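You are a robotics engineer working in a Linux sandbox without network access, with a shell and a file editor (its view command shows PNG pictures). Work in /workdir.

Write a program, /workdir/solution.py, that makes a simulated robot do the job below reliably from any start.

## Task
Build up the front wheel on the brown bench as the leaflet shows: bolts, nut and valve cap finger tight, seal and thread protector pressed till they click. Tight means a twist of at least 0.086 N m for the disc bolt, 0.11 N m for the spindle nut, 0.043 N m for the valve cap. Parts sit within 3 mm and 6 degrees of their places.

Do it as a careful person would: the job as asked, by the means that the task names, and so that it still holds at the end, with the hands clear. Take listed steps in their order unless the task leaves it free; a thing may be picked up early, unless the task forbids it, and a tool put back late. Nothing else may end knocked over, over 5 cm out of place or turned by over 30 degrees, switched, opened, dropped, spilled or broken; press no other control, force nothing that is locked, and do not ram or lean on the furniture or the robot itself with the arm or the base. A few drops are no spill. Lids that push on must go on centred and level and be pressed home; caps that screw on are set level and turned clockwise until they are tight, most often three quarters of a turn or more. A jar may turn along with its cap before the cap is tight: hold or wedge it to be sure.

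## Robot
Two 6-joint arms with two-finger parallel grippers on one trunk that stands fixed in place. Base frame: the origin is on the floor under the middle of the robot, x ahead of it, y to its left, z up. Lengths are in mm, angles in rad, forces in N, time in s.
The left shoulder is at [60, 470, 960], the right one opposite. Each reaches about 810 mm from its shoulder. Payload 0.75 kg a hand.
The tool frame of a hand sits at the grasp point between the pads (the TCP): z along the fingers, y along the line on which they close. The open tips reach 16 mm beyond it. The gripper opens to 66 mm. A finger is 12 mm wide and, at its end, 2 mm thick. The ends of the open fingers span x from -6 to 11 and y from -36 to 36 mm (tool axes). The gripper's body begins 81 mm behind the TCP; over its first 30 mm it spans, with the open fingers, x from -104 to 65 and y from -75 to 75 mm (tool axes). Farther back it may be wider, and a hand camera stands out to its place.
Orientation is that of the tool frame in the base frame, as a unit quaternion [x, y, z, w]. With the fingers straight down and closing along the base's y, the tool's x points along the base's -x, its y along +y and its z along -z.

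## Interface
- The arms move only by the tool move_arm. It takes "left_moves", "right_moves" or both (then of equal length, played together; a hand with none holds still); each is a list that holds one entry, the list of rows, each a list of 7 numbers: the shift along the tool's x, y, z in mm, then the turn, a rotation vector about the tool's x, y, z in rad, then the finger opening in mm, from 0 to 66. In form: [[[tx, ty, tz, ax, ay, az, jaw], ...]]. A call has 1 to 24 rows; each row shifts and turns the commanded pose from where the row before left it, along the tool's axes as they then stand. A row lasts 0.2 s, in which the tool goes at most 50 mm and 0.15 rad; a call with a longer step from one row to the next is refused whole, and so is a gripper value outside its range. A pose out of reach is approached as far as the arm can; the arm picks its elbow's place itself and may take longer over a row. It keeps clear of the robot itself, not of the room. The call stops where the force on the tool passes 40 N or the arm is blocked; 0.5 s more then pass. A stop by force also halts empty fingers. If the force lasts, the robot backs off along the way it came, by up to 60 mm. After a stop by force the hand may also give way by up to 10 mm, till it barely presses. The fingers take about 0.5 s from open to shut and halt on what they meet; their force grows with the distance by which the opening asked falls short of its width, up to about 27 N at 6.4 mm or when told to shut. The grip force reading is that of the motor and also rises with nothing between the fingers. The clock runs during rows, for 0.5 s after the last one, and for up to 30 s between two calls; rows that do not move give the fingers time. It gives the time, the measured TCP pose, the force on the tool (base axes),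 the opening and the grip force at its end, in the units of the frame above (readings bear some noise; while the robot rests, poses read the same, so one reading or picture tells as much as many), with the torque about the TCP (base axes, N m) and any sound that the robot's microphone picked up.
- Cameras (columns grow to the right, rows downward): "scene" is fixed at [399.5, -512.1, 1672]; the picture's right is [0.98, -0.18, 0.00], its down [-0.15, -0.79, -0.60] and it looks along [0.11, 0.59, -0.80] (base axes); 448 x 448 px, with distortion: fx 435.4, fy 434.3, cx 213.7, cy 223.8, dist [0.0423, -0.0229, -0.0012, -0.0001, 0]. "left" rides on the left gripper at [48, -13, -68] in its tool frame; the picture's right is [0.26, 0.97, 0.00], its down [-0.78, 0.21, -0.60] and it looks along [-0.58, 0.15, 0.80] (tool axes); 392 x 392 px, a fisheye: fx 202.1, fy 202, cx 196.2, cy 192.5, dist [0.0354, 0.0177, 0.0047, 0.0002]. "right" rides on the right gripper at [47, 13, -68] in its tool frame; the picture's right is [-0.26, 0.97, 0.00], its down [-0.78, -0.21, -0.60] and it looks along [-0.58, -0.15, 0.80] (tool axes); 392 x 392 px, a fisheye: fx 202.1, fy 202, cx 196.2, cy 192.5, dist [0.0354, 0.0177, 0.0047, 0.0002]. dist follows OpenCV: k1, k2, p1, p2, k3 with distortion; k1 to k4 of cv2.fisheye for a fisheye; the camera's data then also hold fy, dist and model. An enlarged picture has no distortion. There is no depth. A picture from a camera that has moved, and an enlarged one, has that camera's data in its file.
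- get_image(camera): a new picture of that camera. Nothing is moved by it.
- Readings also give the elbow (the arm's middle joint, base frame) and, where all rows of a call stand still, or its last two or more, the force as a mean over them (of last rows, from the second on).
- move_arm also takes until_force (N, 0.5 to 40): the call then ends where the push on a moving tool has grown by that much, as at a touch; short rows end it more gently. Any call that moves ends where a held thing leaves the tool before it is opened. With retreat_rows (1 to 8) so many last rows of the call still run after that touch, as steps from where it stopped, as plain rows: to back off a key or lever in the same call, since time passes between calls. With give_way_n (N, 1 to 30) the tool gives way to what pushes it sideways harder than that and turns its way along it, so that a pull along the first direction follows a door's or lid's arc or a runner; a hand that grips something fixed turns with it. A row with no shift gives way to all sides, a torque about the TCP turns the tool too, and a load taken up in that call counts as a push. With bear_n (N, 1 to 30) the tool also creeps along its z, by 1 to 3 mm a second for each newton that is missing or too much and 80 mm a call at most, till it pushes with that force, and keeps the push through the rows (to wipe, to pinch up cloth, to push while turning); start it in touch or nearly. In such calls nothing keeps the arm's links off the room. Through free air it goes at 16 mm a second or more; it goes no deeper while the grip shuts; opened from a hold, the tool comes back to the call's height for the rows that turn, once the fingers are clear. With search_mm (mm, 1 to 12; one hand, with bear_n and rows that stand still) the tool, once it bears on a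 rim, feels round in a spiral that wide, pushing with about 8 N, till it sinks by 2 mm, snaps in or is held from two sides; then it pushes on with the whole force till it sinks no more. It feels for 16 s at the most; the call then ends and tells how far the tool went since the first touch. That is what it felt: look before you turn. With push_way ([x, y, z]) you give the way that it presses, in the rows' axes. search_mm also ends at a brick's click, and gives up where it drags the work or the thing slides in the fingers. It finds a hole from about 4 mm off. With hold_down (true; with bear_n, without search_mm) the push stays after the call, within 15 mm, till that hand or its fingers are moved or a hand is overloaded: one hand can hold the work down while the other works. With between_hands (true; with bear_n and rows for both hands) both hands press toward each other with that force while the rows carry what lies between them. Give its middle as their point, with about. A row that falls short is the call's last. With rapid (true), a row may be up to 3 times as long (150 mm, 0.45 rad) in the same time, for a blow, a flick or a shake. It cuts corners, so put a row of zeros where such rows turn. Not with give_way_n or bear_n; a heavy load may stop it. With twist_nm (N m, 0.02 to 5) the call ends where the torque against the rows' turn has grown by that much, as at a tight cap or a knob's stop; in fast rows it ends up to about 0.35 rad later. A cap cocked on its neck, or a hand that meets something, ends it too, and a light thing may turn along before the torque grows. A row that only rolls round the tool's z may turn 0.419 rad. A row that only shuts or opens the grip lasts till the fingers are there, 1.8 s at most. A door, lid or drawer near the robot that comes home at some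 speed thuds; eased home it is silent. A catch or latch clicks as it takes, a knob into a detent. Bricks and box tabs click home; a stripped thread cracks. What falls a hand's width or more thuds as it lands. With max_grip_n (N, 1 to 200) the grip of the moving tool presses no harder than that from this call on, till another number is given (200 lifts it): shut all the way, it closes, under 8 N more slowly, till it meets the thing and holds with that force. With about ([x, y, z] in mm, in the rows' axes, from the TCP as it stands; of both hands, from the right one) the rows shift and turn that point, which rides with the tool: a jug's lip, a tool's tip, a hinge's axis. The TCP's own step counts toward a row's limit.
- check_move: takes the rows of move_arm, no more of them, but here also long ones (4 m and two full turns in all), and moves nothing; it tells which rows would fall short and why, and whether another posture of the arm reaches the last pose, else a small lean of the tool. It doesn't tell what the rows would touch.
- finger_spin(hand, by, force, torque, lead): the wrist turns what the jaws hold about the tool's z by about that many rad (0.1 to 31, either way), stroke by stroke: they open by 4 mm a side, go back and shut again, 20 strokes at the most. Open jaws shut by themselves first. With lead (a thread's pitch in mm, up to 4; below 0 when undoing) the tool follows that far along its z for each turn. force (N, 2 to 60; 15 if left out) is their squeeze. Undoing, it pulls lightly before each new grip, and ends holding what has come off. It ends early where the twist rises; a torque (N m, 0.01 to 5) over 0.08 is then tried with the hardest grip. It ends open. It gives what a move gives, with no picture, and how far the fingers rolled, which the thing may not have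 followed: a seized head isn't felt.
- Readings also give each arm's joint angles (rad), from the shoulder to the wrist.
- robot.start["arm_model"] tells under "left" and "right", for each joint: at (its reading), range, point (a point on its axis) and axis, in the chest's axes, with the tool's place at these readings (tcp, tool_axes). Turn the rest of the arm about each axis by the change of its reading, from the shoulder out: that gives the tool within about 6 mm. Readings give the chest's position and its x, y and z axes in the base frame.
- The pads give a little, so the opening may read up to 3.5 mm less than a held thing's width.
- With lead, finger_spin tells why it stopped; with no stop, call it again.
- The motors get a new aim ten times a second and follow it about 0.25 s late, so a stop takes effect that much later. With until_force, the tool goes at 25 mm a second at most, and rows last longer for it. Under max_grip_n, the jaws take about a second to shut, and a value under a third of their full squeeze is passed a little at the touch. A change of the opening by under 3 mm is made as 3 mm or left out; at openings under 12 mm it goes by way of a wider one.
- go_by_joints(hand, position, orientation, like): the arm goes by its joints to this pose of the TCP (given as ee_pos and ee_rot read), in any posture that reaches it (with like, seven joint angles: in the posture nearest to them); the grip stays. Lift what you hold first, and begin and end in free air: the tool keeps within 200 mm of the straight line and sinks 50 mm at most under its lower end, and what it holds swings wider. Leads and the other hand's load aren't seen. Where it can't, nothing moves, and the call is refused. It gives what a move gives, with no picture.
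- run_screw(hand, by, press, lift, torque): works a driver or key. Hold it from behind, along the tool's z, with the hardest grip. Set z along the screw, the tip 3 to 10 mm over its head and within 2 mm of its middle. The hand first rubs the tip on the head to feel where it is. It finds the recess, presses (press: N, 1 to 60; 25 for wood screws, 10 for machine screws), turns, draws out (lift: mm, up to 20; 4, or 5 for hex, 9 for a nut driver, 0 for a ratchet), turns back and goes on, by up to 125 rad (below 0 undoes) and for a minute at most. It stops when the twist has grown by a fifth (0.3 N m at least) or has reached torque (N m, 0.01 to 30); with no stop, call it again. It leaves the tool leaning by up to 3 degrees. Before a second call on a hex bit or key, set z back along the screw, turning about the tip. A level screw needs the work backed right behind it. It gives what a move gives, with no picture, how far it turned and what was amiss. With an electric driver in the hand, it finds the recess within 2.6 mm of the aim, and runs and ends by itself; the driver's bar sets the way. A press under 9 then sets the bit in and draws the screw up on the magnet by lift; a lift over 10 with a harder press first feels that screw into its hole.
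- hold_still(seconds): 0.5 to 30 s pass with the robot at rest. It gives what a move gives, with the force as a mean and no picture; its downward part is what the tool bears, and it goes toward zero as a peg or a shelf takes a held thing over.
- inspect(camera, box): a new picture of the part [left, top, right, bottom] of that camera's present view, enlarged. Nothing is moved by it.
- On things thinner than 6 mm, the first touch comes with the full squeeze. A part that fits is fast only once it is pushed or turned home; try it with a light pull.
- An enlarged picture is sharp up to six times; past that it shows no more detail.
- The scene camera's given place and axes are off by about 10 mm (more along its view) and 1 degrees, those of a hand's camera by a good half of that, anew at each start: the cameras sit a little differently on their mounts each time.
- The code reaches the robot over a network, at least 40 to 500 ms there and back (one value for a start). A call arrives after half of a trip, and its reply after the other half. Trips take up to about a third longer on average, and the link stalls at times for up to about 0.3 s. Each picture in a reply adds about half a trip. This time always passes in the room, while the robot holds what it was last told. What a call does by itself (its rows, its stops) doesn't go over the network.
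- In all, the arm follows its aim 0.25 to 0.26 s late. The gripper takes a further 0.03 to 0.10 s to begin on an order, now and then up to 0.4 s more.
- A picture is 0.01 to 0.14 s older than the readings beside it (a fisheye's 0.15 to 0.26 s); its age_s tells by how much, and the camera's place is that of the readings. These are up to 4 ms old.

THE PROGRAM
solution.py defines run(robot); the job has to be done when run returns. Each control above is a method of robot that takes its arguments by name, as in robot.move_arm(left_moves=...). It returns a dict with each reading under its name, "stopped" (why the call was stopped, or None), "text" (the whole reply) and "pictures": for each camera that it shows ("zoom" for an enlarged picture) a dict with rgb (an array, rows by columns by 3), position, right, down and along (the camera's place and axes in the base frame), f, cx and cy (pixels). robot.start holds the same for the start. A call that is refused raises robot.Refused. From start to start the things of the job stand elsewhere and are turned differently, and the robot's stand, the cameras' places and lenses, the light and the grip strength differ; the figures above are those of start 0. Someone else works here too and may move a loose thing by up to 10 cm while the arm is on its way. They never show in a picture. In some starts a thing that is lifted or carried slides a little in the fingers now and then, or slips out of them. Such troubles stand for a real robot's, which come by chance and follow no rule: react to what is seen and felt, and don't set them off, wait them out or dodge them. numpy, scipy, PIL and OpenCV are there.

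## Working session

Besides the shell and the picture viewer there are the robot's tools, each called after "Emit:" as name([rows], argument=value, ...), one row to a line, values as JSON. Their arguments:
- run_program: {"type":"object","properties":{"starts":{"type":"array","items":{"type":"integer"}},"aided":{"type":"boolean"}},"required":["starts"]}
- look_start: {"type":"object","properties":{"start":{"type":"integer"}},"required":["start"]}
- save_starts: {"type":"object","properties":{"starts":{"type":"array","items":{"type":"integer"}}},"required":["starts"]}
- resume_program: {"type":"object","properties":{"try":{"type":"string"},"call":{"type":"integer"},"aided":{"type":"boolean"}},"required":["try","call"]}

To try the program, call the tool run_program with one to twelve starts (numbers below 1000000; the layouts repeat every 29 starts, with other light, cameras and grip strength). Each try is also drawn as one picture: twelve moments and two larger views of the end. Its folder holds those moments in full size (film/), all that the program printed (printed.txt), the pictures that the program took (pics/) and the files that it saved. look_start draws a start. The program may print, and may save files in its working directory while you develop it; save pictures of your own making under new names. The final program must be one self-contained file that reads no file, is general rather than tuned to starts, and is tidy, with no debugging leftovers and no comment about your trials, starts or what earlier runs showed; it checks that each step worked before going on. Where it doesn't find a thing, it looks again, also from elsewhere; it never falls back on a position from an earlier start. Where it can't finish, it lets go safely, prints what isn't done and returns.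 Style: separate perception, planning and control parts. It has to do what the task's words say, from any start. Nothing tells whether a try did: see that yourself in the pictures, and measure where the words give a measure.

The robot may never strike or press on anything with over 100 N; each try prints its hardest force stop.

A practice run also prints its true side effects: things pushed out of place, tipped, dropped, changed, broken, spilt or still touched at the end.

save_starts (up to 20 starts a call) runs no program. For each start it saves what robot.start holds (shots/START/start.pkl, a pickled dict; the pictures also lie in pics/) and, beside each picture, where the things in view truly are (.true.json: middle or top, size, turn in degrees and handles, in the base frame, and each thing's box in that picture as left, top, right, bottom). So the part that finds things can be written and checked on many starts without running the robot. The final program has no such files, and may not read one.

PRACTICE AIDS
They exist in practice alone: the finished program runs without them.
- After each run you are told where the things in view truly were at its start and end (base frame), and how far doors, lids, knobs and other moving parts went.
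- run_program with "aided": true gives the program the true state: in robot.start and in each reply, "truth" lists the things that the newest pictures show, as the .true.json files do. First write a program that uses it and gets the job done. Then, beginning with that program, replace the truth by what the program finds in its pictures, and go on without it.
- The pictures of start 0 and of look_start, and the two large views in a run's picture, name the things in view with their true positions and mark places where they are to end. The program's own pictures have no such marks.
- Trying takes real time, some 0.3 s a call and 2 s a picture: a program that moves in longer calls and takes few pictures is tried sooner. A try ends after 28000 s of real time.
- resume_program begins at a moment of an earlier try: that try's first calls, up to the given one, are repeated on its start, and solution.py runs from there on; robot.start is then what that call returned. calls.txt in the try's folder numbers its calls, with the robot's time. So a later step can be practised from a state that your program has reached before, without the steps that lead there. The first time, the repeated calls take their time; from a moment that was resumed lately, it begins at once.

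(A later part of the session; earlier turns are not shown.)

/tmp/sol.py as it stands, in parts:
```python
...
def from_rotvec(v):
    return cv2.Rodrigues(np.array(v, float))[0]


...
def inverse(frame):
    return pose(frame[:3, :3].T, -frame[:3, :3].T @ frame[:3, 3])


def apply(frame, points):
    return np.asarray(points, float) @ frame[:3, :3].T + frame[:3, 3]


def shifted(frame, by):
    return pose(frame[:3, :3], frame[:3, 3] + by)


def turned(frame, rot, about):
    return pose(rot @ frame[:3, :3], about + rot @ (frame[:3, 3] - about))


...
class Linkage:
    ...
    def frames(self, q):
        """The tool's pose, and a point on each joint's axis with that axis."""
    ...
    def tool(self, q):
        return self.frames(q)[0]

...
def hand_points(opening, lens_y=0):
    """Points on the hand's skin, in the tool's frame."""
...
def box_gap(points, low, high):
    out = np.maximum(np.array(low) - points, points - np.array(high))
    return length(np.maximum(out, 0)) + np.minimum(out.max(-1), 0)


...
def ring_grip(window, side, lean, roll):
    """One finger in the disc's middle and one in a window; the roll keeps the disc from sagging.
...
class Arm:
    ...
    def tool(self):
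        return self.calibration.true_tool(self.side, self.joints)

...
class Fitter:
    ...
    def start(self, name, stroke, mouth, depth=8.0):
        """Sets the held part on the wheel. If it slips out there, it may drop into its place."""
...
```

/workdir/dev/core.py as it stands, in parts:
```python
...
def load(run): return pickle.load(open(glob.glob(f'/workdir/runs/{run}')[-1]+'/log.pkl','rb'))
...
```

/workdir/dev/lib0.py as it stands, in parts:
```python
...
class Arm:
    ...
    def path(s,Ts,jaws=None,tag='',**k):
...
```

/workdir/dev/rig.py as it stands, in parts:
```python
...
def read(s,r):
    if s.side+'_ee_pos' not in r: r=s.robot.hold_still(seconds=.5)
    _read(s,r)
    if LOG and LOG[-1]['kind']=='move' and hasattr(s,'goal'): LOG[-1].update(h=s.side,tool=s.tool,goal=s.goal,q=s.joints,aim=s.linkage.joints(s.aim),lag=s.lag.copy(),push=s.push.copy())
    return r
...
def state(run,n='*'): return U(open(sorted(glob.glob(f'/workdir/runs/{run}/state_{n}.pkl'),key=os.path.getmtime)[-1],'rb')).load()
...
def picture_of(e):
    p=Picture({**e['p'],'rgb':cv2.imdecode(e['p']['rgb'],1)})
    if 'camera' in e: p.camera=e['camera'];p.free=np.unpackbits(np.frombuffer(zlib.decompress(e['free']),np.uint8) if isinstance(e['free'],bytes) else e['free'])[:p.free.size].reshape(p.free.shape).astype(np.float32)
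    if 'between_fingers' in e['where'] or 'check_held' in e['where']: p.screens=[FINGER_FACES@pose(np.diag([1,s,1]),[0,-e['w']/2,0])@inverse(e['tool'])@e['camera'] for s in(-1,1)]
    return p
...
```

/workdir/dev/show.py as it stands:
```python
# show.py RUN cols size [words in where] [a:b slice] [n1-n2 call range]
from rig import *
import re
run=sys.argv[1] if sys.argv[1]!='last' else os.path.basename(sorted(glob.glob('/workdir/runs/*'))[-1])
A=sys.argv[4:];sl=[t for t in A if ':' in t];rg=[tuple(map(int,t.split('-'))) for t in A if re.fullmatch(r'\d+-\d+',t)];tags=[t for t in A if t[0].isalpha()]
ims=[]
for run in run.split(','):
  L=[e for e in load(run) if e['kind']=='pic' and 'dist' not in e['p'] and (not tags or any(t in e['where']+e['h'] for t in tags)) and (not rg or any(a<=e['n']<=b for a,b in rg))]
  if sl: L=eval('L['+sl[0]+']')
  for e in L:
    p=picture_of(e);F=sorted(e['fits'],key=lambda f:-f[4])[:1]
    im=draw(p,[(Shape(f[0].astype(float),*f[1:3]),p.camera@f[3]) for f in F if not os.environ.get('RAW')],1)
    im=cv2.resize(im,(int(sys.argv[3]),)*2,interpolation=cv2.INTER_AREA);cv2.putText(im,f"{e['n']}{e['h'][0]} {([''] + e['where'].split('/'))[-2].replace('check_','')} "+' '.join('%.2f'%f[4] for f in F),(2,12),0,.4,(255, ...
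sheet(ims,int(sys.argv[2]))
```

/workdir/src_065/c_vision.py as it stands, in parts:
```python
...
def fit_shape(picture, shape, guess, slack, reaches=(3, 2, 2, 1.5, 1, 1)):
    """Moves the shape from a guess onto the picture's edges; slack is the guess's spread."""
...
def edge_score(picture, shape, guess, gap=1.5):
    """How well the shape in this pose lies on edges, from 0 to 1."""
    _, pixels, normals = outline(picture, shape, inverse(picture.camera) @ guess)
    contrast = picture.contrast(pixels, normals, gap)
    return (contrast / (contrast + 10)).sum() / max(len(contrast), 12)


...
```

View /tmp/m1.png

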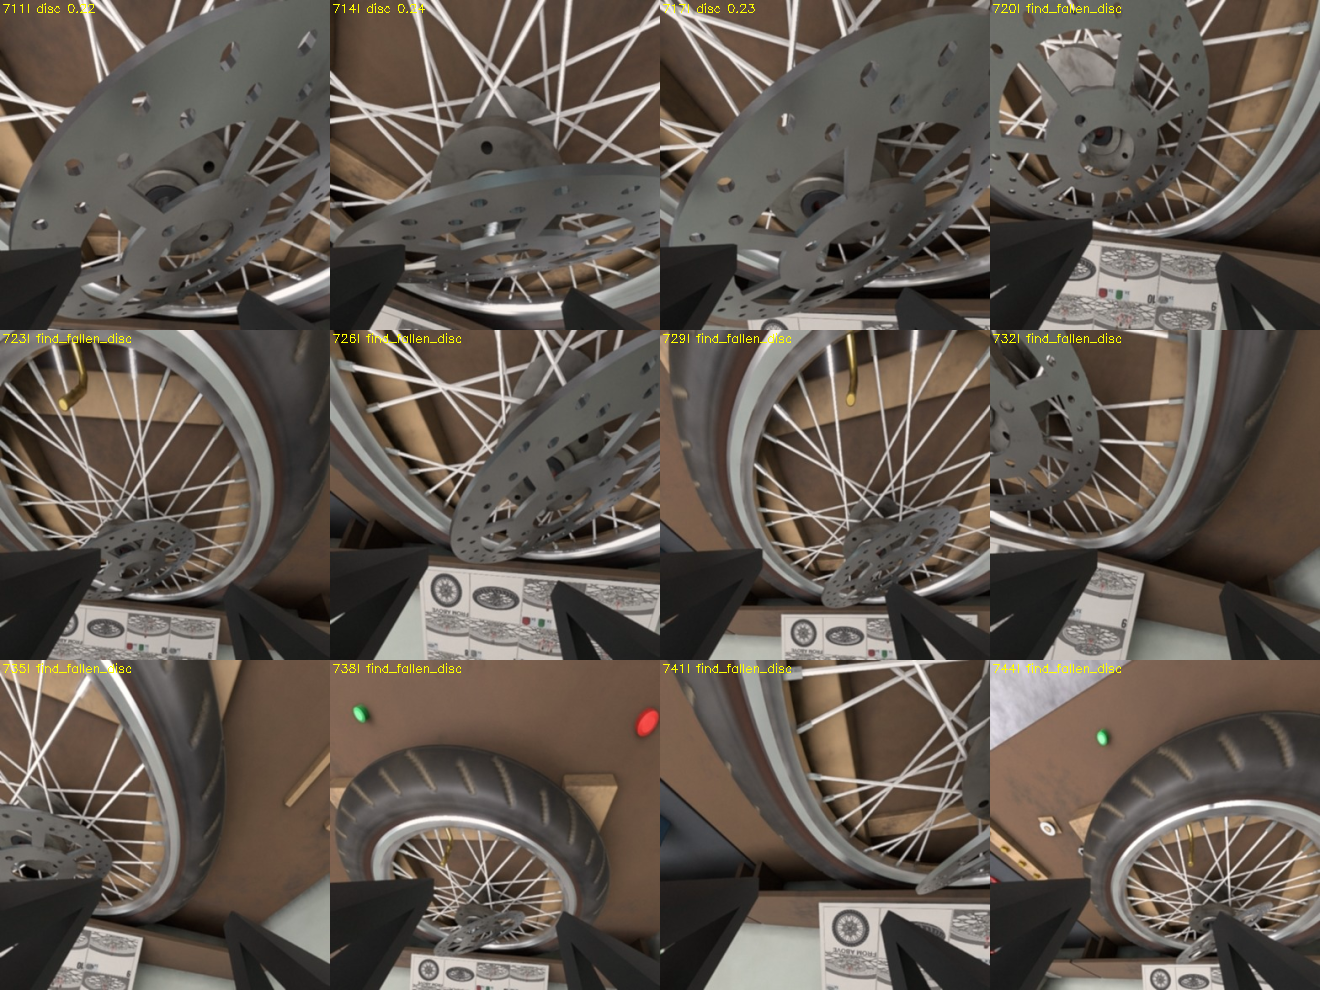

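View /tmp/m2.png

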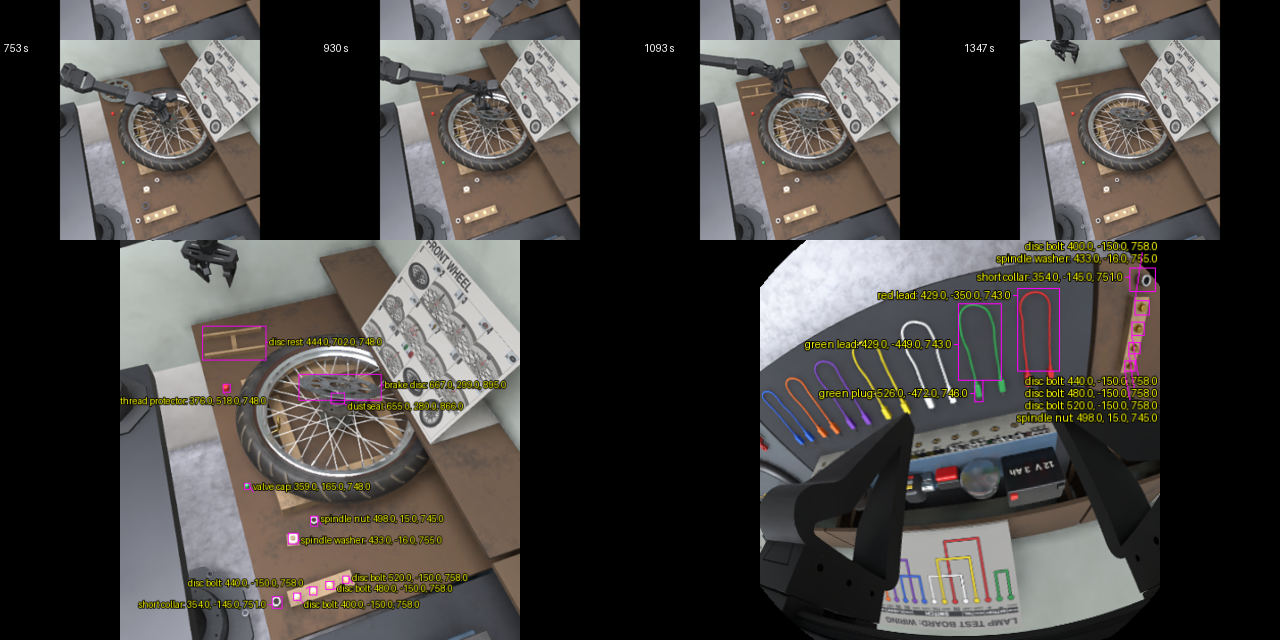

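```bash
cd /workdir/dev; grep -H "over \|down \|\] plan\|\] disc " ../runs/06[45]*/said.txt | sed 's/..\/runs\///;s/.said.txt//' | awk '{r=$1; sub(/:.*/,"",r); if(r!=p){printf "\n%s",r;p=r;n=0}; $1="";$2=""; if($3!="disc"||n++<1) printf " |%s",$0}' | cut -c1-260
python3 show.py $(cd ../runs; ls -d 065* | tr '\n' ',' | sed 's/,$//') 4 330 bring/set_down
```

```text
064_start104 |  plan (158, -1, 35, 15, 3, 6, 3.0, 0.99) |  plan (338, 1, 35, 15, 3, 6, 3.6, 1.02) |  over 20.50 [-1.07 -1.68 4.41] |  down 20.50 [-1.97 1.42 -7.71] |  disc [-13.85 -3.24 4.16 1.48 -6.04 3.29]
064_start106 |  plan (158, -1, 20, 0, 11, 6, 1.5, 1.13) |  over 24.30 [ 0.16 -1.29 1.89] |  down 24.30 [-1.39 0.54 -5.07] |  disc [ 2.89 10.82 4.16 -5.51 1.92 1.16]
064_start108 |  plan (158, -1, 10, 0, 15, 4, 0.6, 1.17) |  over 24.10 [-0.99 -0.98 0.92] |  down 24.10 [-1.87 -0.04 -3.13] |  disc [-1.04 3.25 3.96 -4.35 -0.84 1.44]
064_start109 |  plan (158, -1, 15, 0, 15, 4, 1.1, 1.21) |  over 24.10 [-1.49 -0.8 1.03] |  down 24.10 [-2.5 1.55 -5.94] |  disc [ 0.78 7.96 4.28 -5.36 0.77 0.46]
064_start111 |  plan (158, -1, 35, 5, 3, 8, 3.0, 1.18) |  over 24.50 [-0.22 -0.74 2.59] |  down 24.50 [ 1.48 -0.06 0.29] |  disc [-2.41 10.83 3.78 -5.51 -1.33 -4.04]
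064_start115 |  plan (158, -1, 35, 0, 3, 10, 2.9, 1.11) |  over 24.80 [-0.48 -0.54 1.56] |  down 24.70 [-1.53 1.26 -6.82] |  disc [-0.65 15.51 4.16 -6.08 -0.05 -1.46]
064_start87 |  plan (338, 1, 35, 15, 3, 6, 9.7, 0.97) |  plan (338, 1, 35, 15, 3, 6, 6.5, 0.97) |  over 24.20 [-1.02 -0.52 1.97] |  down 23.50 [-1.93 -0.13 -3.86] |  disc [-7.39 -1.73 4.3 1.12 -5.3 4.77]
064_start90 |  plan (158, -1, 35, 10, 3, 6, 3.0, 0.97) |  over 24.40 [-0.61 -0.59 0.17] |  down 24.30 [-1.81 0.96 -6.57] |  disc [-2.46 9.41 4.37 -5.35 -1.32 -6.55]
064_start93 |  plan (158, -1, 15, 0, 15, 4, 1.2, 1.18) |  over 23.80 [-0.99 -0.9 0.58] |  down 23.80 [-0.72 -0.24 -2.92] |  disc [ 1.76 4.66 4.13 -4.4 1.9 0.15]
064_start96 |  plan (338, 1, 15, 0, 15, 4, 0.8, 1.12) |  over 23.00 [-1.36 -1.51 2.44] |  down 23.00 [-0.98 1.25 -5.08] |  disc [-3.68 -6.67 4.77 4.81 -2.07 -3.93]
064_start97 |  plan (158, -1, 35, 15, 3, 6, 14.9, 0.94) |  over 24.50 [-1.07 -1.73 1.41] |  down 24.50 [ 1.62 1.08 -0.03] |  disc [ 5.69 9.39 4.37 -4.71 3.09 -2.42]
064_start99 |  plan (158, -1, 30, 0, 15, 2, 2.5, 1.1) |  over 25.10 [-1.33 -0.94 -0.34] |  down 25.10 [ 1.31 -1.88 -1.81] |  disc [ 3.17 3.89 3.86 -3.33 3.58 8.51]
065_start116 |  plan (338, 1, 35, 15, 3, 6, 9.6, 0.97) |  over 23.80 [-2.5 -4.36 -1.75] |  down 23.80 [ 0.11 -0.24 -3.38] |  disc [-8.89 -3.68 4.5 2.19 -4.86 3.12]
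065_start117 |  plan (158, 1, 20, 0, 11, 6, 1.7, 1.18) |  over 23.30 [-1.95 -2.26 1.82] |  down 23.30 [ 1.15 1.12 -4.24] |  disc [ -3.37 -11.19 4.19 5.94 -1.56 -3.24]
065_start118 |  plan (338, 1, 10, 15, 11, 6, 1.0, 1.16) |  over 22.70 [-0.28 0.56 3.12] |  down 22.70 [-0.44 -1.13 -1.18] |  disc [-5.46 -7.92 4.22 4.81 -3.05 -1.48]
065_start120 |  plan (158, -1, 35, 0, 11, 4, 3.2, 1.19) |  over 24.50 [-0.74 -0. -0. ]
065_start121 |  plan (158, -1, 20, 0, 11, 6, 1.6, 1.14) |  disc [ 3.03 4.61 4.68 -4.38 2.89 -2.59]
065_start123 |  plan (158, -1, 15, 0, 15, 4, 1.1, 1.17) |  over 23.80 [-0.28 -1.1 1.81] |  down 23.80 [-1.81 0.78 -3.92] |  disc [ 0. 7.45 4.06 -5.11 0.03 0.05]
065_start124 |  plan (158, -1, 15, 0, 15, 4, 1.2, 1.19) |  over 24.10 [ 0.78 -1.71 2.04] |  down 24.10 [-2.03 -0.07 -5.93] |  disc [ 0.99 7.37 4.02 -5.26 1.11 1.22]
065_start126 |  plan (158, -1, 35, 15, 3, 6, 15.1, 0.94) |  over 24.60 [-0.07 -1.24 3.05] |  down 24.60 [-1.62 -0.14 -5.49] |  disc [ 0.18 9.09 4.48 -5.38 0.3 -4.97]
065_start127 |  plan (158, -1, 30, 0, 15, 2, 2.5, 1.17) |  over 24.20 [ 0.22 -1.03 2.49] |  down 24.20 [ 1.77 -0.04 3.95] |  disc [-0.73 0.1 -0. 0.23 -0.02 -1.16]
065_start141 |  plan (158, -1, 10, 0, 15, 4, 0.7, 1.09) |  over 23.90 [ 0.18 -0.62 1.08] |  down 23.90 [-2.07 0.28 -5.07] |  disc [ 0.27 3.5 3.78 -4.37 0.87 -0.71]
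065_start142 |  plan (158, -1, 15, 0, 15, 4, 1.2, 1.17) |  over 24.20 [ 0.13 -0.43 2.11] |  down 24.20 [-0.8 0.86 -5.49] |  disc [ 2.78 7.19 4.03 -4.81 2.08 0.7 ]
065_start144 |  plan (158, -1, 35, 0, 3, 10, 2.9, 1.11) |  over 24.80 [ 0.31 -1.26 1.13] |  down 24.80 [-0.6 2.05 -6.34] |  disc [-0.17 17.17 3.76 -6.21 0.11 -0.55]
```

View /tmp/m.png

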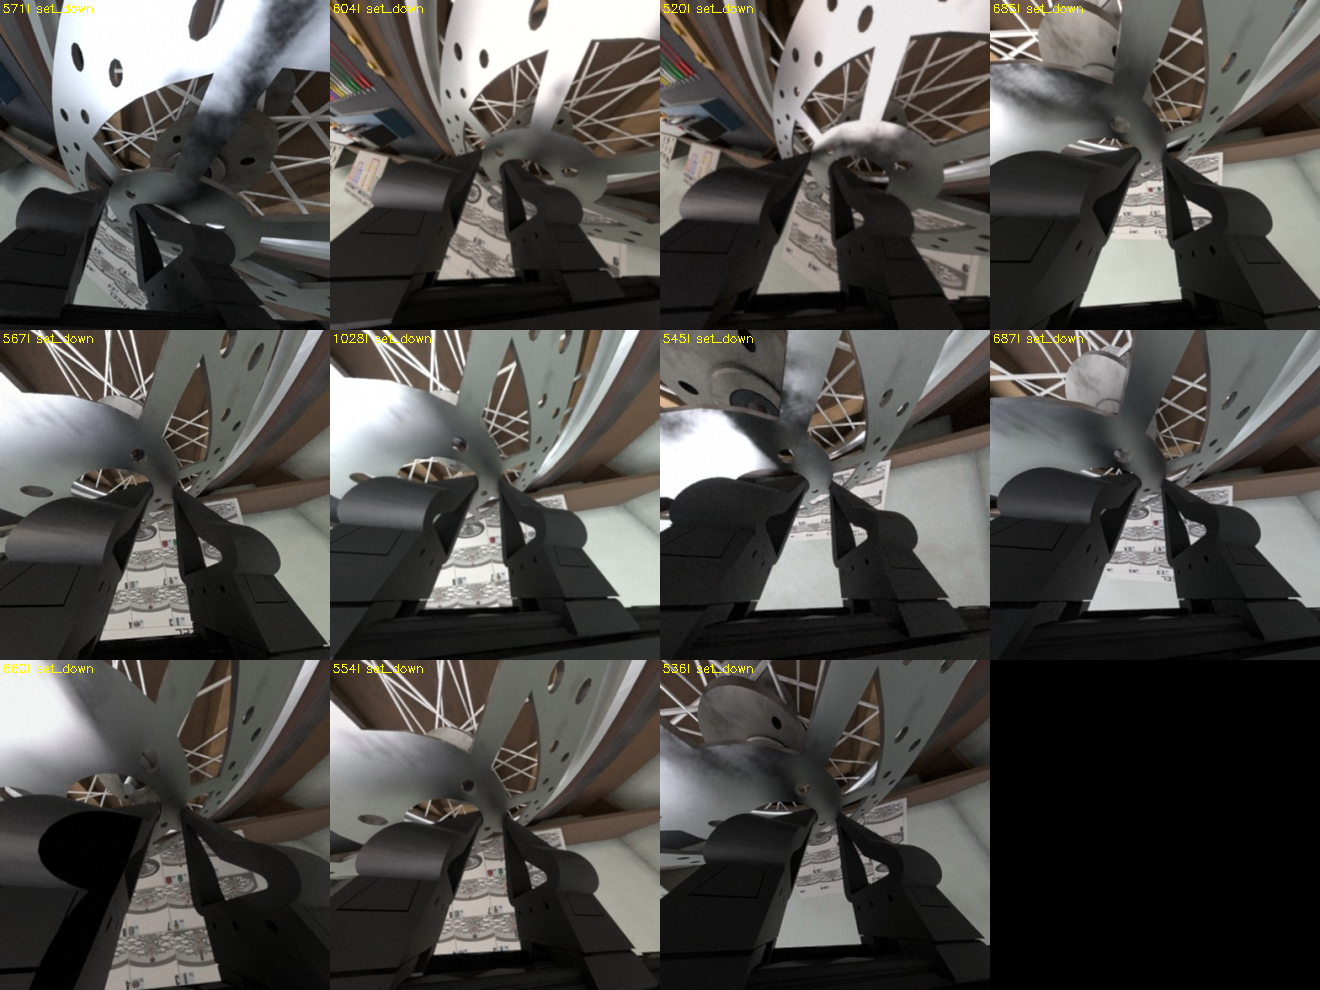

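```bash
cd /workdir/dev; sed -n '/^def edge_score/,$p' ../src/c_vision.py | head -150; python3 - <<EOF
from rig import *
import re
np.set_printoptions(precision=1,suppress=True)
ims=[]
for run in sorted(glob.glob('/workdir/runs/06[45]*')):
    run=os.path.basename(run);S=open(f'/workdir/runs/{run}/said.txt').read()
    P_=[eval(m) for m in re.findall(r'\] plan (.*)',S)]
    E=[e for e in load(run) if e['kind']=='pic' and 'bring/set_down' in e['where']]
    if not E: continue
    e=E[-1];w,side,lean,more,less,off=P_[-1][:6];w=np.floor(w/45)*45+22.5
    grip=ring_grip(w*DEG,side,lean*DEG,DISC_ROLL);p=picture_of(e);tool=e['tool'];hub=state(run).room.hub
    G=[tool@turned(inverse(grip),from_rotvec(np.array([a,b,c])*DEG),DISC_PAD) for a in range(-10,11,5) for b in range(-20,21,5) for c in(-5,0,5)]
    G=[shifted(g,d*tool[:3,2]) for g in G for d in (-3,0,3,6)]
    G.sort(key=lambda g:-edge_score(p,DISC_SHAPE,g))
    f=max((fit_shape(p,DISC_SHAPE,g,[5,5,5,.1,.1,.1],(12,10,8,6,5,4,3,2,2,1.5)) for g in G[:10]),key=lambda f:f.support)
    D=f.pose;D0=tool@inverse(grip)
    print(run[4:],P_[-1][:6],'%.2f'%f.support,'c',D[:3,3]-hub,'plan',D0[:3,3]-hub,'n',D[:2,2]/DEG,D0[:2,2]/DEG,'pad slide',apply(inverse(tool)@D@grip,DISC_PAD)-DISC_PAD)
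EOF
```

```text
def edge_score(picture, shape, guess, gap=1.5):
    """How well the shape in this pose lies on edges, from 0 to 1."""
    _, pixels, normals = outline(picture, shape, inverse(picture.camera) @ guess)
    contrast = picture.contrast(pixels, normals, gap)
    return (contrast / (contrast + 10)).sum() / max(len(contrast), 12)


def sweep_shape(picture, shape, guesses, reach, gap=1.5, keep=1):
    """Slides each guess level by up to reach mm; gives the poses that lie best on edges."""
    found = []
    for guess in guesses:
        points, pixels, normals = outline(picture, shape, inverse(picture.camera) @ guess)
        if not len(points):
            continue
        thin = slice(None, None, max(1, len(points) // 70))
        middle = apply(guess, [0, 0, np.median(points[:, 2])])
        half = min(reach * picture.scale_at(middle), picture.size / 2)
        steps = np.arange(-np.ceil(half / gap), np.ceil(half / gap) + 1) * gap
        shifts = np.stack(np.meshgrid(steps, steps), -1).reshape(-1, 2)
        shifts = shifts[length(shifts) <= half + gap]
        contrast = picture.contrast(pixels[thin] + shifts[:, None], normals[thin], gap)
        score = (contrast / (contrast + 15)).mean(1)
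        for _ in range(keep):
            best = score.argmax()
            place = picture.at_height(picture.pixels(middle) + shifts[best], middle[2])
            found.append((score[best], shifted(guess, place - middle)))
            score[length(shifts - shifts[best]) < 4 * gap] = 0
    return [guess for _, guess in sorted(found, key=lambda item: -item[0])]


def search_shape(picture, shape, guesses, reach, slack, tries=4, gap=2.0):
    """The best fit of a shape within reach mm of any of the guesses."""
    starts = sweep_shape(picture, shape, guesses, reach, gap, keep=2)[:tries] or guesses[:1]
    fits = [fit_shape(picture, shape, start, slack) for start in starts]
    return max(fits, key=lambda fit: fit.support * min(fit.in_view, 0.6))


def spot_rings(picture, middle, reach, radii, grain=0.5, count=6):
    """Places on the level of middle round which edges run at these radii, with their scores."""
    def square(half):
        steps = np.arange(-int(half / grain), int(half / grain) + 1) * grain
        return steps + 1j * steps[:, None]

    grid, spokes = square(reach + max(radii)), square(max(radii) + 3 * grain)
    places = middle + np.stack([grid.real, grid.imag, 0 * grid.real], -1)
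    pixels = picture.pixels(places)
    along_y, along_x = np.gradient(picture.sample(picture.tone, pixels), axis=(0, 1))
    edges = ((along_x + 1j * along_y) ** 2).mean(-1)
    edges *= picture.sample(picture.free, pixels) / (np.abs(edges) + 9)
    band = sum(np.exp(-0.5 * ((np.abs(spokes) - r) / grain) ** 2) / r for r in radii)
    kernel = band / band.sum() * np.exp(2j * np.angle(spokes))
    score = cv2.filter2D(edges.real, -1, kernel.real) + cv2.filter2D(edges.imag, -1, kernel.imag)
    peaks = (score == cv2.dilate(score, np.ones((15, 15)))) & (np.abs(grid) < reach)
    order = np.argsort(-score[peaks])[:count]
    return list(zip(places[peaks][order], score[peaks][order]))


start104 (338, 1, 35, 15, 3, 6) 0.40 c [-11.4  -1.3  76.1] plan [-7.3  0.5 85. ] n [-30.9   1.7] [-13.9   1.9] pad slide [3.7 1.8 8.9]
start106 (158, -1, 20, 0, 11, 6) 0.75 c [ 2.4  4.7 86.5] plan [ 2.5  5.5 86. ] n [ 3.3 10.9] [ 4.1 10.1] pad slide [-0.3 -0.8 -0.3]
start108 (158, -1, 10, 0, 15, 4) 0.76 c [ 0.8  3.7 85.7] plan [ 1.1  4.5 87.3] n [ 4.3 13.4] [ 5.6 13.7] pad slide [ 0.3 -0.8  0.8]
start109 (158, -1, 15, 0, 15, 4) 0.69 c [ 0.2  3.9 88. ] plan [ 0.5  5.  87.8] n [ 4.9 14.3] [ 5.6 13.8] pad slide [ 0.4 -1.1 -0.4]
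start111 (158, -1, 35, 5, 3, 8) 0.81 c [-5.3  8.1 82. ] plan [-3.6  7.  84. ] n [-12.5   9.8] [-3.5  4.6] pad slide [ 1.1 -0.6  1.8]
start115 (158, -1, 35, 0, 3, 10) 0.42 c [ 2.7  9.9 83.9] plan [-1.3  8.7 83.2] n [-5.6 16.4] [1.  2.7] pad slide [-2.7 -1.   9. ]
start87 (338, 1, 35, 15, 3, 6) 0.60 c [-8.1  1.6 80.1] plan [-7.1  1.5 82.7] n [-14.7   3.1] [-14.1   1.8] pad slide [1.4 0.2 0.8]
start90 (158, -1, 35, 10, 3, 6) 0.51 c [-6.7  7.4 77. ] plan [-3.1  5.6 81.2] n [-13.5   6.9] [-7.2  6.4] pad slide [ 0.2 -0.6  1.1]
start93 (158, -1, 15, 0, 15, 4) 0.67 c [ 1.   4.2 87.5] plan [ 1.3  4.6 86.9] n [ 4.8 14.5] [ 5.8 13.6] pad slide [-0.5 -0.6 -0.2]
start96 (338, 1, 15, 0, 15, 4) 0.69 c [-3.3 -8.3 89.1] plan [-3.5 -7.8 89.1] n [ -6.9 -13.8] [ -6.  -13.4] pad slide [ 1.7 -0.1  0.1]
start97 (158, -1, 35, 15, 3, 6) 0.75 c [-2.   6.1 79.7] plan [-1.6  5.  81.9] n [-18.3  13.9] [-11.3   8.4] pad slide [ 1.4 -0.5  2.4]
start99 (158, -1, 30, 0, 15, 2) 0.68 c [-2.9  3.  82.4] plan [-0.1  3.1 87.5] n [-7.6 14.1] [ 5.5 13.8] pad slide [ 1.2 -0.5  0.8]
start116 (338, 1, 35, 15, 3, 6) 0.38 c [-11.5  -2.1  77.8] plan [-8.7 -1.6 78.7] n [-20.8  -2.4] [-13.6   1.9] pad slide [-0.9  1.3  5.4]
start117 (158, 1, 20, 0, 11, 6) 0.47 c [-4.  -8.2 83.4] plan [-4.9 -9.2 87.1] n [-4.6 -7.3] [-4.3 -9.9] pad slide [0.8 1.4 1.6]
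start118 (338, 1, 10, 15, 11, 6) 0.33 c [-19.    0.5  78. ] plan [-8.4 -3.2 86.8] n [-33.2  -0.6] [-17.2  -5.4] pad slide [4.1 1.6 2.2]
start120 (158, -1, 35, 0, 11, 4) 0.67 c [-1.3  5.6 84.4] plan [ 1.2  4.7 85.7] n [-5.  14.8] [4.4 9.9] pad slide [ 1.5 -0.7  1. ]
start123 (158, -1, 15, 0, 15, 4) 0.72 c [ 2.1  2.6 87.5] plan [ 2.3  3.  87.9] n [ 3.5 14.7] [ 5.4 13.8] pad slide [-0.4 -0.5  0.5]
start124 (158, -1, 15, 0, 15, 4) 0.74 c [ 3.1  2.5 87.9] plan [ 3.5  2.9 88.9] n [ 3.3 15. ] [ 5.4 13.9] pad slide [ 0.9 -0.7  0.8]
start126 (158, -1, 35, 15, 3, 6) 0.69 c [-1.9  5.6 81.5] plan [-0.9  4.3 83.6] n [-18.3  13.1] [-11.1   8.3] pad slide [ 2.  -0.3  1.3]
start127 (158, -1, 30, 0, 15, 2) 0.73 c [-1.1  1.6 88.7] plan [ 0.6  1.3 90.2] n [ 3.7 14. ] [ 5.4 13.7] pad slide [ 1.1 -0.4  0.6]
start141 (158, -1, 10, 0, 15, 4) 0.73 c [ 1.7  3.7 85.6] plan [ 1.9  5.  86.8] n [ 4.6 12.8] [ 5.5 13.9] pad slide [-0.1 -1.   0.1]
start142 (158, -1, 15, 0, 15, 4) 0.70 c [ 2.6  4.7 88.8] plan [ 2.3  4.9 88.9] n [ 5.1 14. ] [ 5.6 13.8] pad slide [-0.2 -0.1  0.2]
start144 (158, -1, 35, 0, 3, 10) 0.75 c [-2.  10.1 80.9] plan [-0.1  9.1 82.2] n [-8.   7.2] [1.  2.7] pad slide [ 1.2 -0.4  1. ]
```

```bash
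cd /workdir/runs; for r in 064* 065*; do echo "== $r $(grep -c '\] cp ' $r/said.txt) $(grep '\] cp ' $r/said.txt | tail -1 | cut -d' ' -f1-2)"; grep "TROUBLE" $r/said.txt | sed 's/TROUBLE the//' | cut -c1-120 | head -5; done
```

```text
== 064_start104 15 [2852 4252s]
[483 546s]  dust seal isn't in the fingers @check_grip<take<fetch<fetch
[543 617s]  dust seal isn't where it was @see<take<fetch<fetch
[625 705s]  dust seal isn't in the fingers @check_grip<take<fetch<fetch
[760 863s]  brake disc isn't in the fingers @check_grip<carry<dropping<set_down
== 064_start106 15 [2054 3547s]
== 064_start108 15 [2121 3467s]
[1190 1758s]  disc bolt has levered the hand aside @turn<screw<fit_bolt
[1215 1808s]  disc bolt has levered the hand aside @turn<screw<fit_bolt
== 064_start109 15 [2279 3634s]
[551 768s]  dust seal isn't in the fingers @check_grip<take<fetch<fetch
== 064_start111 15 [2329 4030s]
[480 628s]  dust seal slipped from the fingers @start<fit_seal
[1904 3267s]  left arm can't take a pose that the step needs @follow<move<lower<slip_on
== 064_start115 8 [1424 2025s]
[447 505s]  dust seal isn't where it was @see<take<fetch<fetch
[1475 2100s] TROUBLE no free way to the disc bolt @hover<take<fetch<fetch
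[1525 2164s] TROUBLE no free way to the disc bolt @hover<take<fetch<fetch
[1585 2254s] TROUBLE no free way to the disc bolt @hover<take<fetch<fetch
[1631 2314s] TROUBLE no free way to the disc bolt @hover<take<fetch<fetch
== 064_start87 6 [752 932s]
[587 737s]  brake disc isn't in the fingers @check_grip<carry<dropping<set_down
== 064_start90 15 [2645 4616s]
[721 1008s]  short collar isn't where it was @see<take<ferry<ferry_to_stand
== 064_start93 15 [2136 3824s]
== 064_start96 15 [2157 3510s]
[1058 1479s] TROUBLE no free way to the disc bolt @hover<take<fetch<fetch
== 064_start97 6 [666 988s]
[736 1100s] TROUBLE no free way to the disc bolt @hover<take<fetch<fetch
== 064_start99 15 [2386 3785s]
[360 418s]  ball bearing isn't where it was @see<take<ferry<fetch
== 065_start116 14 [2593 4498s]
[2662 4600s]  thread protector isn't to be seen in its place @see_height<check_seat<click_home<fit_protector
[3053 5268s]  thread protector isn't to be seen in its place @see_height<check_seat<click_home<fit_protector
[3129 5406s] TROUBLE time cap @call<send<follow<travel
[3130 5406s] TROUBLE time cap @call<send<follow<move
[3131 5406s] TROUBLE time cap @call<send<follow<move
== 065_start117 15 [2402 4128s]
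[1171 1776s]  disc bolt isn't where it was @see<take<fetch<fetch
[1667 2734s]  left arm can't take a pose that the step needs @follow<take<fetch<fetch
== 065_start118 15 [2120 3474s]
[968 1550s]  disc bolt isn't where it was @see<take<fetch<fetch
== 065_start120 5 [666 882s]
[374 462s]  ball bearing isn't in the fingers @check_grip<take<fetch<fetch
[443 557s]  ball bearing isn't in the fingers @check_grip<take<fetch<fetch
[688 921s]  brake disc isn't in the fingers @check_grip<carry<set_down<bring
[878 1347s]  brake disc isn't to be seen @seek_disc<fit
== 065_start121 14 [2032 3276s]
[532 642s]  brake disc isn't in the fingers @check_grip<carry<set_down<bring
[2038 3296s]  left arm was stopped in row 7 (left hand): the force on the tool passed its limit at 45 N (the readings ar
[2056 3330s]  left arm was stopped in row 7 (left hand): the force on the tool passed its limit at 45 N (the readings ar
[2074 3363s]  left arm was stopped in row 7 (left hand): the force on the tool passed its limit at 42 N (the readings ar
[2091 3396s]  left arm was stopped in row 7 (left hand): the force on the tool passed its limit at 45 N (the readings ar
== 065_start123 13 [2034 3314s]
[1692 2757s]  short collar isn't in the fingers @check_grip<take<fetch<fetch
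[2050 3333s]  valve cap isn't where it was @see<take<fetch<fetch
[2129 3444s]  right arm was out of reach @bear_with<settle<take<ferry
[2162 3502s]  left arm was out of reach @bear_with<settle<take<ferry
[2197 3556s]  left arm was out of reach @bear_with<settle<take<ferry
== 065_start124 15 [2606 4235s]
[460 603s]  distance tube isn't in the fingers @check_grip<take<ferry<fetch
== 065_start126 15 [2646 4015s]
== 065_start127 15 [2352 3936s]
[382 475s]  ball bearing isn't in the fingers @check_grip<take<fetch<fetch
[541 697s]  dust seal isn't where it was @see<take<fetch<fetch
== 065_start141 6 [752 1244s]
[359 587s]  ball bearing isn't in the fingers @check_grip<take<ferry<fetch
[863 1436s]  disc bolt isn't to be seen in its place @screw<fit_bolt
[1273 2260s]  disc bolt isn't to be seen in its place @screw<fit_bolt
[1668 3050s]  disc bolt isn't to be seen in its place @screw<fit_bolt
[2063 3840s]  disc bolt isn't to be seen in its place @screw<fit_bolt
== 065_start142 15 [2186 3530s]
[650 838s]  short collar isn't where it was @see<take<ferry<ferry_to_stand
== 065_start144 15 [2141 3825s]
```

```bash
cd /workdir/dev; sed -n '/^class Linkage/,$p' ../src/a_geometry.py ../src/d_calib.py | head -100; python3 - <<EOF
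from rig import *
np.set_printoptions(precision=2,suppress=True)
s=pickle.load(open('/workdir/shots/0/start.pkl','rb'))
m=s['arm_model']['left']
print([j['range'] for j in (m['joints'] if isinstance(m,dict) and 'joints' in m else [v for v in m.values() if isinstance(v,dict)])] if not isinstance(m.get('joints'),dict) else [j['range'] for j in m['joints'].values()])
L=load('065_start123')
for e in L:
    if 2112<=e['n']<=2166 and e['kind'] in('move','refused') and e.get('name')!='hold_still':
        if e['kind']=='refused': print(e['n'],'REF',e['text'][:250])
        elif 'tool' in e: print(e['n'],e['where'][-22:],e['h'][0],apply(e['tool'],TOE).round(),e['q'],(e['r']['stopped'] or '')[:40])
EOF
```

```text
class Linkage:
    """Kinematics of one arm: waist, shoulder, elbow and a ball wrist."""
    UPPER = np.array([59.55, 0.0, 300.0])
    FOREARM = 300.0
    HAND = 199.8
    CRANK = np.arctan2(UPPER[0], UPPER[2])

    def __init__(self, shoulder):
        self.shoulder = np.array(shoulder, float)

    def frames(self, q):
        """The tool's pose, and a point on each joint's axis with that axis."""
        waist = rot_z(q[0])
        upper = waist @ rot_y(q[1])
        fore = upper @ rot_y(q[2] - np.pi / 2)
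        rolled = fore @ rot_x(q[3])
        bent = rolled @ rot_y(q[4])
        elbow = self.shoulder + upper @ self.UPPER
        wrist = elbow + fore[:, 0] * self.FOREARM
        tool = pose(bent @ rot_x(q[5]) @ rot_y(np.pi / 2), wrist + bent[:, 0] * self.HAND)
        points = np.array([self.shoulder, self.shoulder, elbow, wrist, wrist, wrist])
        axes = np.array([UP, upper[:, 1], fore[:, 1], fore[:, 0], rolled[:, 1], bent[:, 0]])
        return tool, points, axes

    def tool(self, q):
        return self.frames(q)[0]

    def jacobian(self, q, at):
        _, points, axes = self.frames(q)
        return np.vstack([np.cross(axes, at - points).T, axes.T])

    def weight_torques(self, q):
        """What the arm's own weight asks of the four joints after the waist, in N m."""
        tool, points, axes = self.frames(q)
        centres = np.array([0.3 * points[1] + 0.7 * points[2], 0.4 * points[2] + 0.6 * points[3],
                            points[3] + 85 * tool[:3, 2] - 8 * tool[:3, 0]])
        borne = np.array([[8, 7.5, 10], [0, 7.5, 10], [0, 0, 10], [0, 0, 10]]) / 1000
        moments = borne @ centres - borne.sum(1)[:, None] * points[1:5]
        return axes[1:5, 1] * moments[:, 0] - axes[1:5, 0] * moments[:, 1]

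    def wrist(self, tool):
        """The wrist's place as seen from the shoulder."""
        return tool[:3, 3] - tool[:3, 2] * self.HAND - self.shoulder

    def joints(self, tool):
        a, b, w = length(self.UPPER), self.FOREARM, self.wrist(tool)
        bend = np.arccos(np.clip((w @ w - a * a - b * b) / (2 * a * b), -1, 1))
        waist = heading(w)
        lift = (np.arctan2(length(w[:2]), w[2]) - self.CRANK
                - np.arctan2(b * np.sin(bend), a + b * np.cos(bend)))
        fore = rot_z(waist) @ rot_y(lift + bend + self.CRANK - np.pi / 2)
        m = fore.T @ tool[:3, :3] @ rot_y(-np.pi / 2)
        return np.array([waist, lift, bend + self.CRANK, np.arctan2(m[1, 0], -m[2, 0]),
                         np.arccos(np.clip(m[0, 0], -1, 1)), np.arctan2(m[0, 1], m[0, 2])])


# =====================================================================================
# Perception: calibration of the arms and their cameras on the things they see
# =====================================================================================

@dataclass
class Sighting:
    side: str
    joints: np.ndarray
    landmark: int
    from_tool: np.ndarray
    information: np.ndarray


class Calibration:
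    """The errors of the arms' readings and the poses of the landmarks, solved together.

    For each arm the unknowns are six joint offsets, the twist of the hand on the wrist, the give
    of four joints under the arm's weight, four errors of length and two tilts of its foot.
    """
    SPREAD = np.r_[np.array([0.8, 0.7, 0.8, 3, 2, 3]) * DEG, 1, 0.5, 1.5, np.full(3, 0.5 * DEG),
                   np.array([0.03, 0.05, 0.15, 0.1]) * DEG, 1.5, 1.5, 1, 1, np.full(2, 0.5 * DEG)]
    EXPECTED = np.r_[np.zeros(8), -1.3, np.zeros(3), np.array([0, 0, -0.18, -0.11]) * DEG, np.zeros(6)]
    JITTER = np.diag(np.r_[np.full(3, 0.2), np.full(3, 0.08 * DEG)] ** 2)

    def __init__(self, linkages):
        self.linkages, self.mounts = linkages, dict(CAMERA_MOUNTS)
        self.errors = {side: self.EXPECTED.copy() for side in linkages}
        self.landmarks, self.priors, self.sightings = {}, {}, []

    def offsets(self, side, q):
        errors = self.errors[side]
        return errors[:6] + np.r_[0, errors[12:16] * self.linkages[side].weight_torques(q), 0]

    def length_axes(self, side, q):
        """The ways in which the four errors of length shift the tool."""
        _, points, axes = self.linkages[side].frames(q)
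        return np.vstack([unit(np.diff(points[1:4], axis=0)), axes[1], UP])

    def foot(self, side):
        tilt = from_rotvec([*self.errors[side][20:], 0])
        return turned(np.eye(4), tilt, self.linkages[side].shoulder)

    def true_tool(self, side, q):
        q, errors = q + self.offsets(side, q), self.errors[side]
[]
2115 erry/take/hover/travel r [306.  74. 798.] [ 1.38  0.79  1.49 -1.39  0.76  2.  ] 
2116 fetch/fetch/ferry/take r [317. 111. 761.] [ 1.37  0.98  1.26 -1.37  0.76  1.96] 
2119 etch/ferry/take/settle r [316. 109. 761.] [ 1.38  0.97  1.27 -1.36  0.76  1.96] 
2120 etch/ferry/take/settle r [317. 111. 762.] [ 1.38  0.98  1.25 -1.37  0.77  1.96] 
2121 etch/ferry/take/settle r [317. 108. 762.] [ 1.38  0.97  1.27 -1.37  0.77  1.97] 
2122 etch/ferry/take/settle r [319. 111. 760.] [ 1.37  0.98  1.25 -1.36  0.76  1.95] 
2123 etch/ferry/take/settle r [318. 108. 761.] [ 1.37  0.98  1.26 -1.37  0.77  1.96] 
2124 REF it found no way there; nothing moved
2125 etch/ferry/take/settle r [319. 110. 761.] [ 1.37  0.98  1.26 -1.38  0.77  1.96] 
2126 etch/ferry/take/settle r [317. 109. 763.] [ 1.38  0.97  1.26 -1.36  0.77  1.95] 
2127 REF it found no way there; nothing moved
2128 etch/ferry/take/settle r [318. 110. 761.] [ 1.37  0.98  1.25 -1.37  0.77  1.95] 
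2129 ferry/take/settle/rest r [318. 110. 761.] [ 1.37  0.98  1.25 -1.37  0.77  1.94] 
2130 ds/withdraw/relax/move l [ 355.  469. 1000.] [-0.02 -0.29  2.03  0.03  1.24  0.  ] 
2131 ar_hands/withdraw/grip l [ 355.  469. 1000.] [-0.02 -0.29  2.03  0.03  1.24  0.  ] 
2132 ar_hands/withdraw/grip l [ 355.  469. 1000.] [-0.02 -0.29  2.03  0.03  1.24  0.  ] 
2133 ds/withdraw/relax/move r [318. 110. 761.] [ 1.37  0.98  1.25 -1.36  0.77  1.94] 
2134 ar_hands/withdraw/grip r [318. 110. 761.] [ 1.37  0.98  1.25 -1.37  0.77  1.93] 
2135 nds/withdraw/rise/move r [312. 103. 771.] [ 1.38  0.94  1.28 -1.29  0.78  1.84] stopped in row 6 (right hand): the force
2136 ithdraw/rise/move/rest r [312. 104. 770.] [ 1.38  0.94  1.28 -1.3   0.78  1.83] 
2137 nds/withdraw/rise/move r [303.  97. 785.] [ 1.39  0.89  1.3  -1.22  0.8   1.73] stopped in row 7 (right hand): the force
2138 ithdraw/rise/move/rest r [303.  97. 785.] [ 1.39  0.89  1.3  -1.22  0.8   1.73] 
2139 nds/withdraw/rise/move r [304. 100. 939.] [ 1.39  0.64  1.21 -0.96  0.97  1.33] 
2140 ar_hands/withdraw/grip r [304. 100. 940.] [ 1.39  0.64  1.21 -0.96  0.97  1.33] 
2141 _wheel/use/park/travel r [ 354. -472. 1001.] [-0.   -0.29  2.02 -0.02  1.26  0.  ] 
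2142 ver/watch_wheel/travel l [518. 248. 957.] [-0.46  0.28  1.54  0.03  0.91  0.02] 
2145 lve/watch_wheel/travel l [520. 248. 956.] [-0.46  0.28  1.54  0.03  0.91  0.01] 
2148 _cap/find_valve/travel l [372. 227. 935.] [-0.67 -0.05  2.05  0.03  0.73  0.02] 
2151 erry/take/hover/travel l [303.  69. 792.] [-1.39  0.82  1.45  0.95  1.38 -2.28] 
2155 erry/take/hover/travel l [303.  70. 791.] [-1.39  0.83  1.43  0.94  1.41 -2.27] 
2156 fetch/fetch/ferry/take l [319. 108. 756.] [-1.34  0.83  1.6   1.01  1.28 -2.39] 
2159 fetch/fetch/ferry/take l [320. 108. 755.] [-1.34  0.83  1.6   1.01  1.27 -2.39] 
2160 /fetch/ferry/take/rest l [320. 108. 755.] [-1.34  0.83  1.6   1.01  1.27 -2.39] 
2161 ferry/take/settle/move l [323. 110. 751.] [-1.33  0.84  1.6   1.01  1.26 -2.4 ] 
2162 /take/settle/move/rest l [323. 110. 750.] [-1.33  0.84  1.6   1.01  1.26 -2.4 ] 
2163 ds/withdraw/relax/move l [323. 110. 750.] [-1.33  0.84  1.6   1.01  1.26 -2.4 ] 
2164 ar_hands/withdraw/grip l [323. 109. 750.] [-1.33  0.84  1.6   1.02  1.26 -2.41] 
2165 nds/withdraw/rise/move l [311. 112. 769.] [-1.35  0.79  1.62  0.97  1.29 -2.31] stopped in row 7 (left hand): the force 
2166 ithdraw/rise/move/rest l [310. 112. 769.] [-1.35  0.79  1.62  0.97  1.29 -2.3 ] 
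```

```bash
cd /workdir/dev; grep -n "^21\(28\|59\|61\)" ../runs/065_start123/calls.txt | cut -c1-400; python3 - <<EOF
from rig import *
np.set_printoptions(precision=1,suppress=True)
s=pickle.load(open('/workdir/shots/0/start.pkl','rb'))
import re
print(re.findall(r"'range': (\[.*?\])",str(s['arm_model']['left'])))
shop=state('065_start123')
def trunk(e):
    pl=getattr(shop,e['h']).planner;tool=pl.linkage.tool(e['aim']);hp=hand_points(round(e['r'][e['h']+'_gripper_width']),pl.lens_y)
    g=box_gap(apply(tool,hp),(-900,-612,0),(181,612,836));_,pts,_=pl.linkage.frames(e['aim'])
    f=box_gap(np.linspace(pts[2],pts[3],5),(-900,-612,0),(181,612,836))
    return g.min(),hp[g.argmin()],apply(tool,hp[g.argmin()]),f.min(),pts[3]
for e in load('065_start123'):
    if e['n'] in(2122,2123,2125,2128,2156,2159,2161,2196,2194): 
        if 'aim' in e: print(e['n'],*trunk(e))
for run in sorted(glob.glob('/workdir/runs/06[245]*')):
    run=os.path.basename(run)
    T=[(trunk(e),e['n']) for e in load(run) if e['kind']=='move' and 'aim' in e and 'take' in e['where'] and e['tool'][0,3]<400]
    if T:
        t=min(T,key=lambda t:t[0][0])
        if t[0][0]<60: print(run,t[1],*t[0],sum(e['kind']=='refused' for e in load(run)))
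EOF
```

```text
2128:2128 3444.8 s move_arm
2159:2159 3500.7 s move_arm
2161:2161 3502.6 s move_arm
['[[-3.05433, 3.05433]']
2122 9.140915468959303 [  22.   37. -135.] [188.7  93.3 841. ] 58.73715315270897 [165.5  42.  894.7]
2123 15.303654642960879 [ 66.  27. -95.] [196.3  89.8 804.5] 79.25316776475802 [159.5  40.5 915.3]
2125 7.388790966125612 [  22.   37. -135.] [187.9  92.7 838.6] 56.52909566775986 [164.7  41.7 892.5]
2128 7.12059235540022 [  22.   37. -135.] [188.1  92.7 835.6] 53.999796733676135 [165.2  42.  890. ]
2156 7.787670275408911 [  22.   37. -135.] [185.6  75.6 842.3] 60.10482076897324 [164.3  23.6 896.1]
2159 7.115554636128195 [  22.   37. -165.] [175.3  71.6 843.1] 44.05589541565098 [176.5  30.4 880.1]
2161 7.115554636128081 [  22.   37. -165.] [175.3  71.6 843.1] 44.055895415650866 [176.5  30.4 880.1]
2194 6.632884166517556 [  22.   37. -165.] [173.9  73.7 842.6] 43.99166549947063 [174.5  32.9 880. ]
2196 6.632884166517215 [  22.   37. -165.] [173.9  73.7 842.6] 43.99166549947029 [174.5  32.9 880. ]
062_start30 1953 -1.4697977153427928 [  20.   75. -100.] [178.2  93.8 834.5] 86.03871616762831 [150.9   6.7 922. ] 0
062_start31 280 25.059361728546424 [ 20. -75. -78.] [ 203.7 -154.6  846.5] 146.1603462208897 [252.6 -85.2 963.4] 0
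062_start32 803 59.537461408686895 [  22.  -37. -200.] [201.2 -80.9 892. ] 84.18295657442353 [224.1 -48.3 908.3] 0
062_start37 1853 21.660502868024555 [ 66. -27. -72.] [202.5  18.9 838.2] 157.6717472198115 [257.5  20.5 973.9] 0
062_start40 1319 7.350408558013594 [ 20. -75. -78.] [ 187.4 -189.5  839.6] 118.7344165028715 [228.7 -99.4 944.7] 0
062_start50 1912 8.915284106890624 [ 66.  -1. -72.] [189.9 503.4 834.4] 144.47797544019016 [242.4 523.9 966.8] 1
062_start54 2176 1.5916665332367756 [ 66.  -1. -72.] [182.6  37.2 830. ] 136.00261950556563 [228.9  64.9 963.3] 0
062_start55 381 19.439695135914434 [ 20. -75. -78.] [200.4 -82.  833.9] 151.87397632525102 [273.5 -59.5 956.4] 0
064_start104 976 53.7975372091696 [  22.   37. -200.] [206.   58.  883.6] 78.29020212271894 [224.4  23.3 901.2] 0
064_start106 1704 20.966811747051562 [  22.   37. -165.] [201.2 167.5 841.7] 50.01750888407564 [200.9 129.5 881.9] 0
064_start108 2060 8.984307560316836 [ 66.  -1. -72.] [190.  502.8 833.5] 143.73446850484203 [241.8 522.6 966.2] 0
064_start109 1916 2.2366104972013545 [ 66.  -1. -95.] [183.2  84.  819.9] 107.5834049625463 [178.8  80.3 943.6] 0
064_start90 845 46.679856968998834 [  22.  -37. -165.] [211.9 -95.2 871. ] 74.53992600355168 [202.2 -54.8 907.5] 0
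064_start93 1900 -2.750888980255297 [ 66.  -1. -95.] [178.2 143.8 833.1] 120.19342294227741 [208.8 137.3 952.9] 0
064_start96 1832 29.062344873056844 [  22.   37. -200.] [191.9 178.9 862.9] 62.77836697329458 [222.1 156.1 883.5] 0
064_start99 673 19.994555047058608 [ 66.  -1. -95.] [201.  202.9 837. ] 129.88761169407354 [224.2 209.9 958.5] 0
065_start117 1974 -5.500382409849436 [ 66.  -1. -95.] [175.5  28.  807.1] 92.13236665920977 [149.2  28.7 928.1] 0
065_start118 1681 16.27776561673261 [ 20. -75. -78.] [197.3 -15.3 832.9] 144.91130696127658 [257.4  20.8 959.2] 0
065_start121 1937 47.801672057410975 [ 66.  -1. -95.] [226.8 125.  849.6] 158.0522539263624 [274.4 135.6 963.5] 0
065_start123 2189 5.3085553904252825 [  22.   37. -135.] [184.7  78.9 839.8] 57.69743323640887 [162.7  27.3 893.7] 2
065_start124 2435 13.664909454471807 [ 66.  -1. -72.] [194.2  63.7 839.4] 148.95299574940734 [255.2  97.8 965.1] 0
065_start127 1147 -0.21921075809240165 [ 20. -75. -78.] [ 180.8 -188.6  833. ] 102.00019375632547 [217.4 -89.4 931.3] 0
065_start141 576 13.45106911429184 [ 20. -75. -78.] [194.5 -64.7 834. ] 147.61712996744464 [267.4 -37.5 955.7] 0
065_start142 1966 -1.6667558395968172 [ 66.  -1. -95.] [178.4 164.4 834.3] 121.20163113087978 [212.6 155.  953. ] 0
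```

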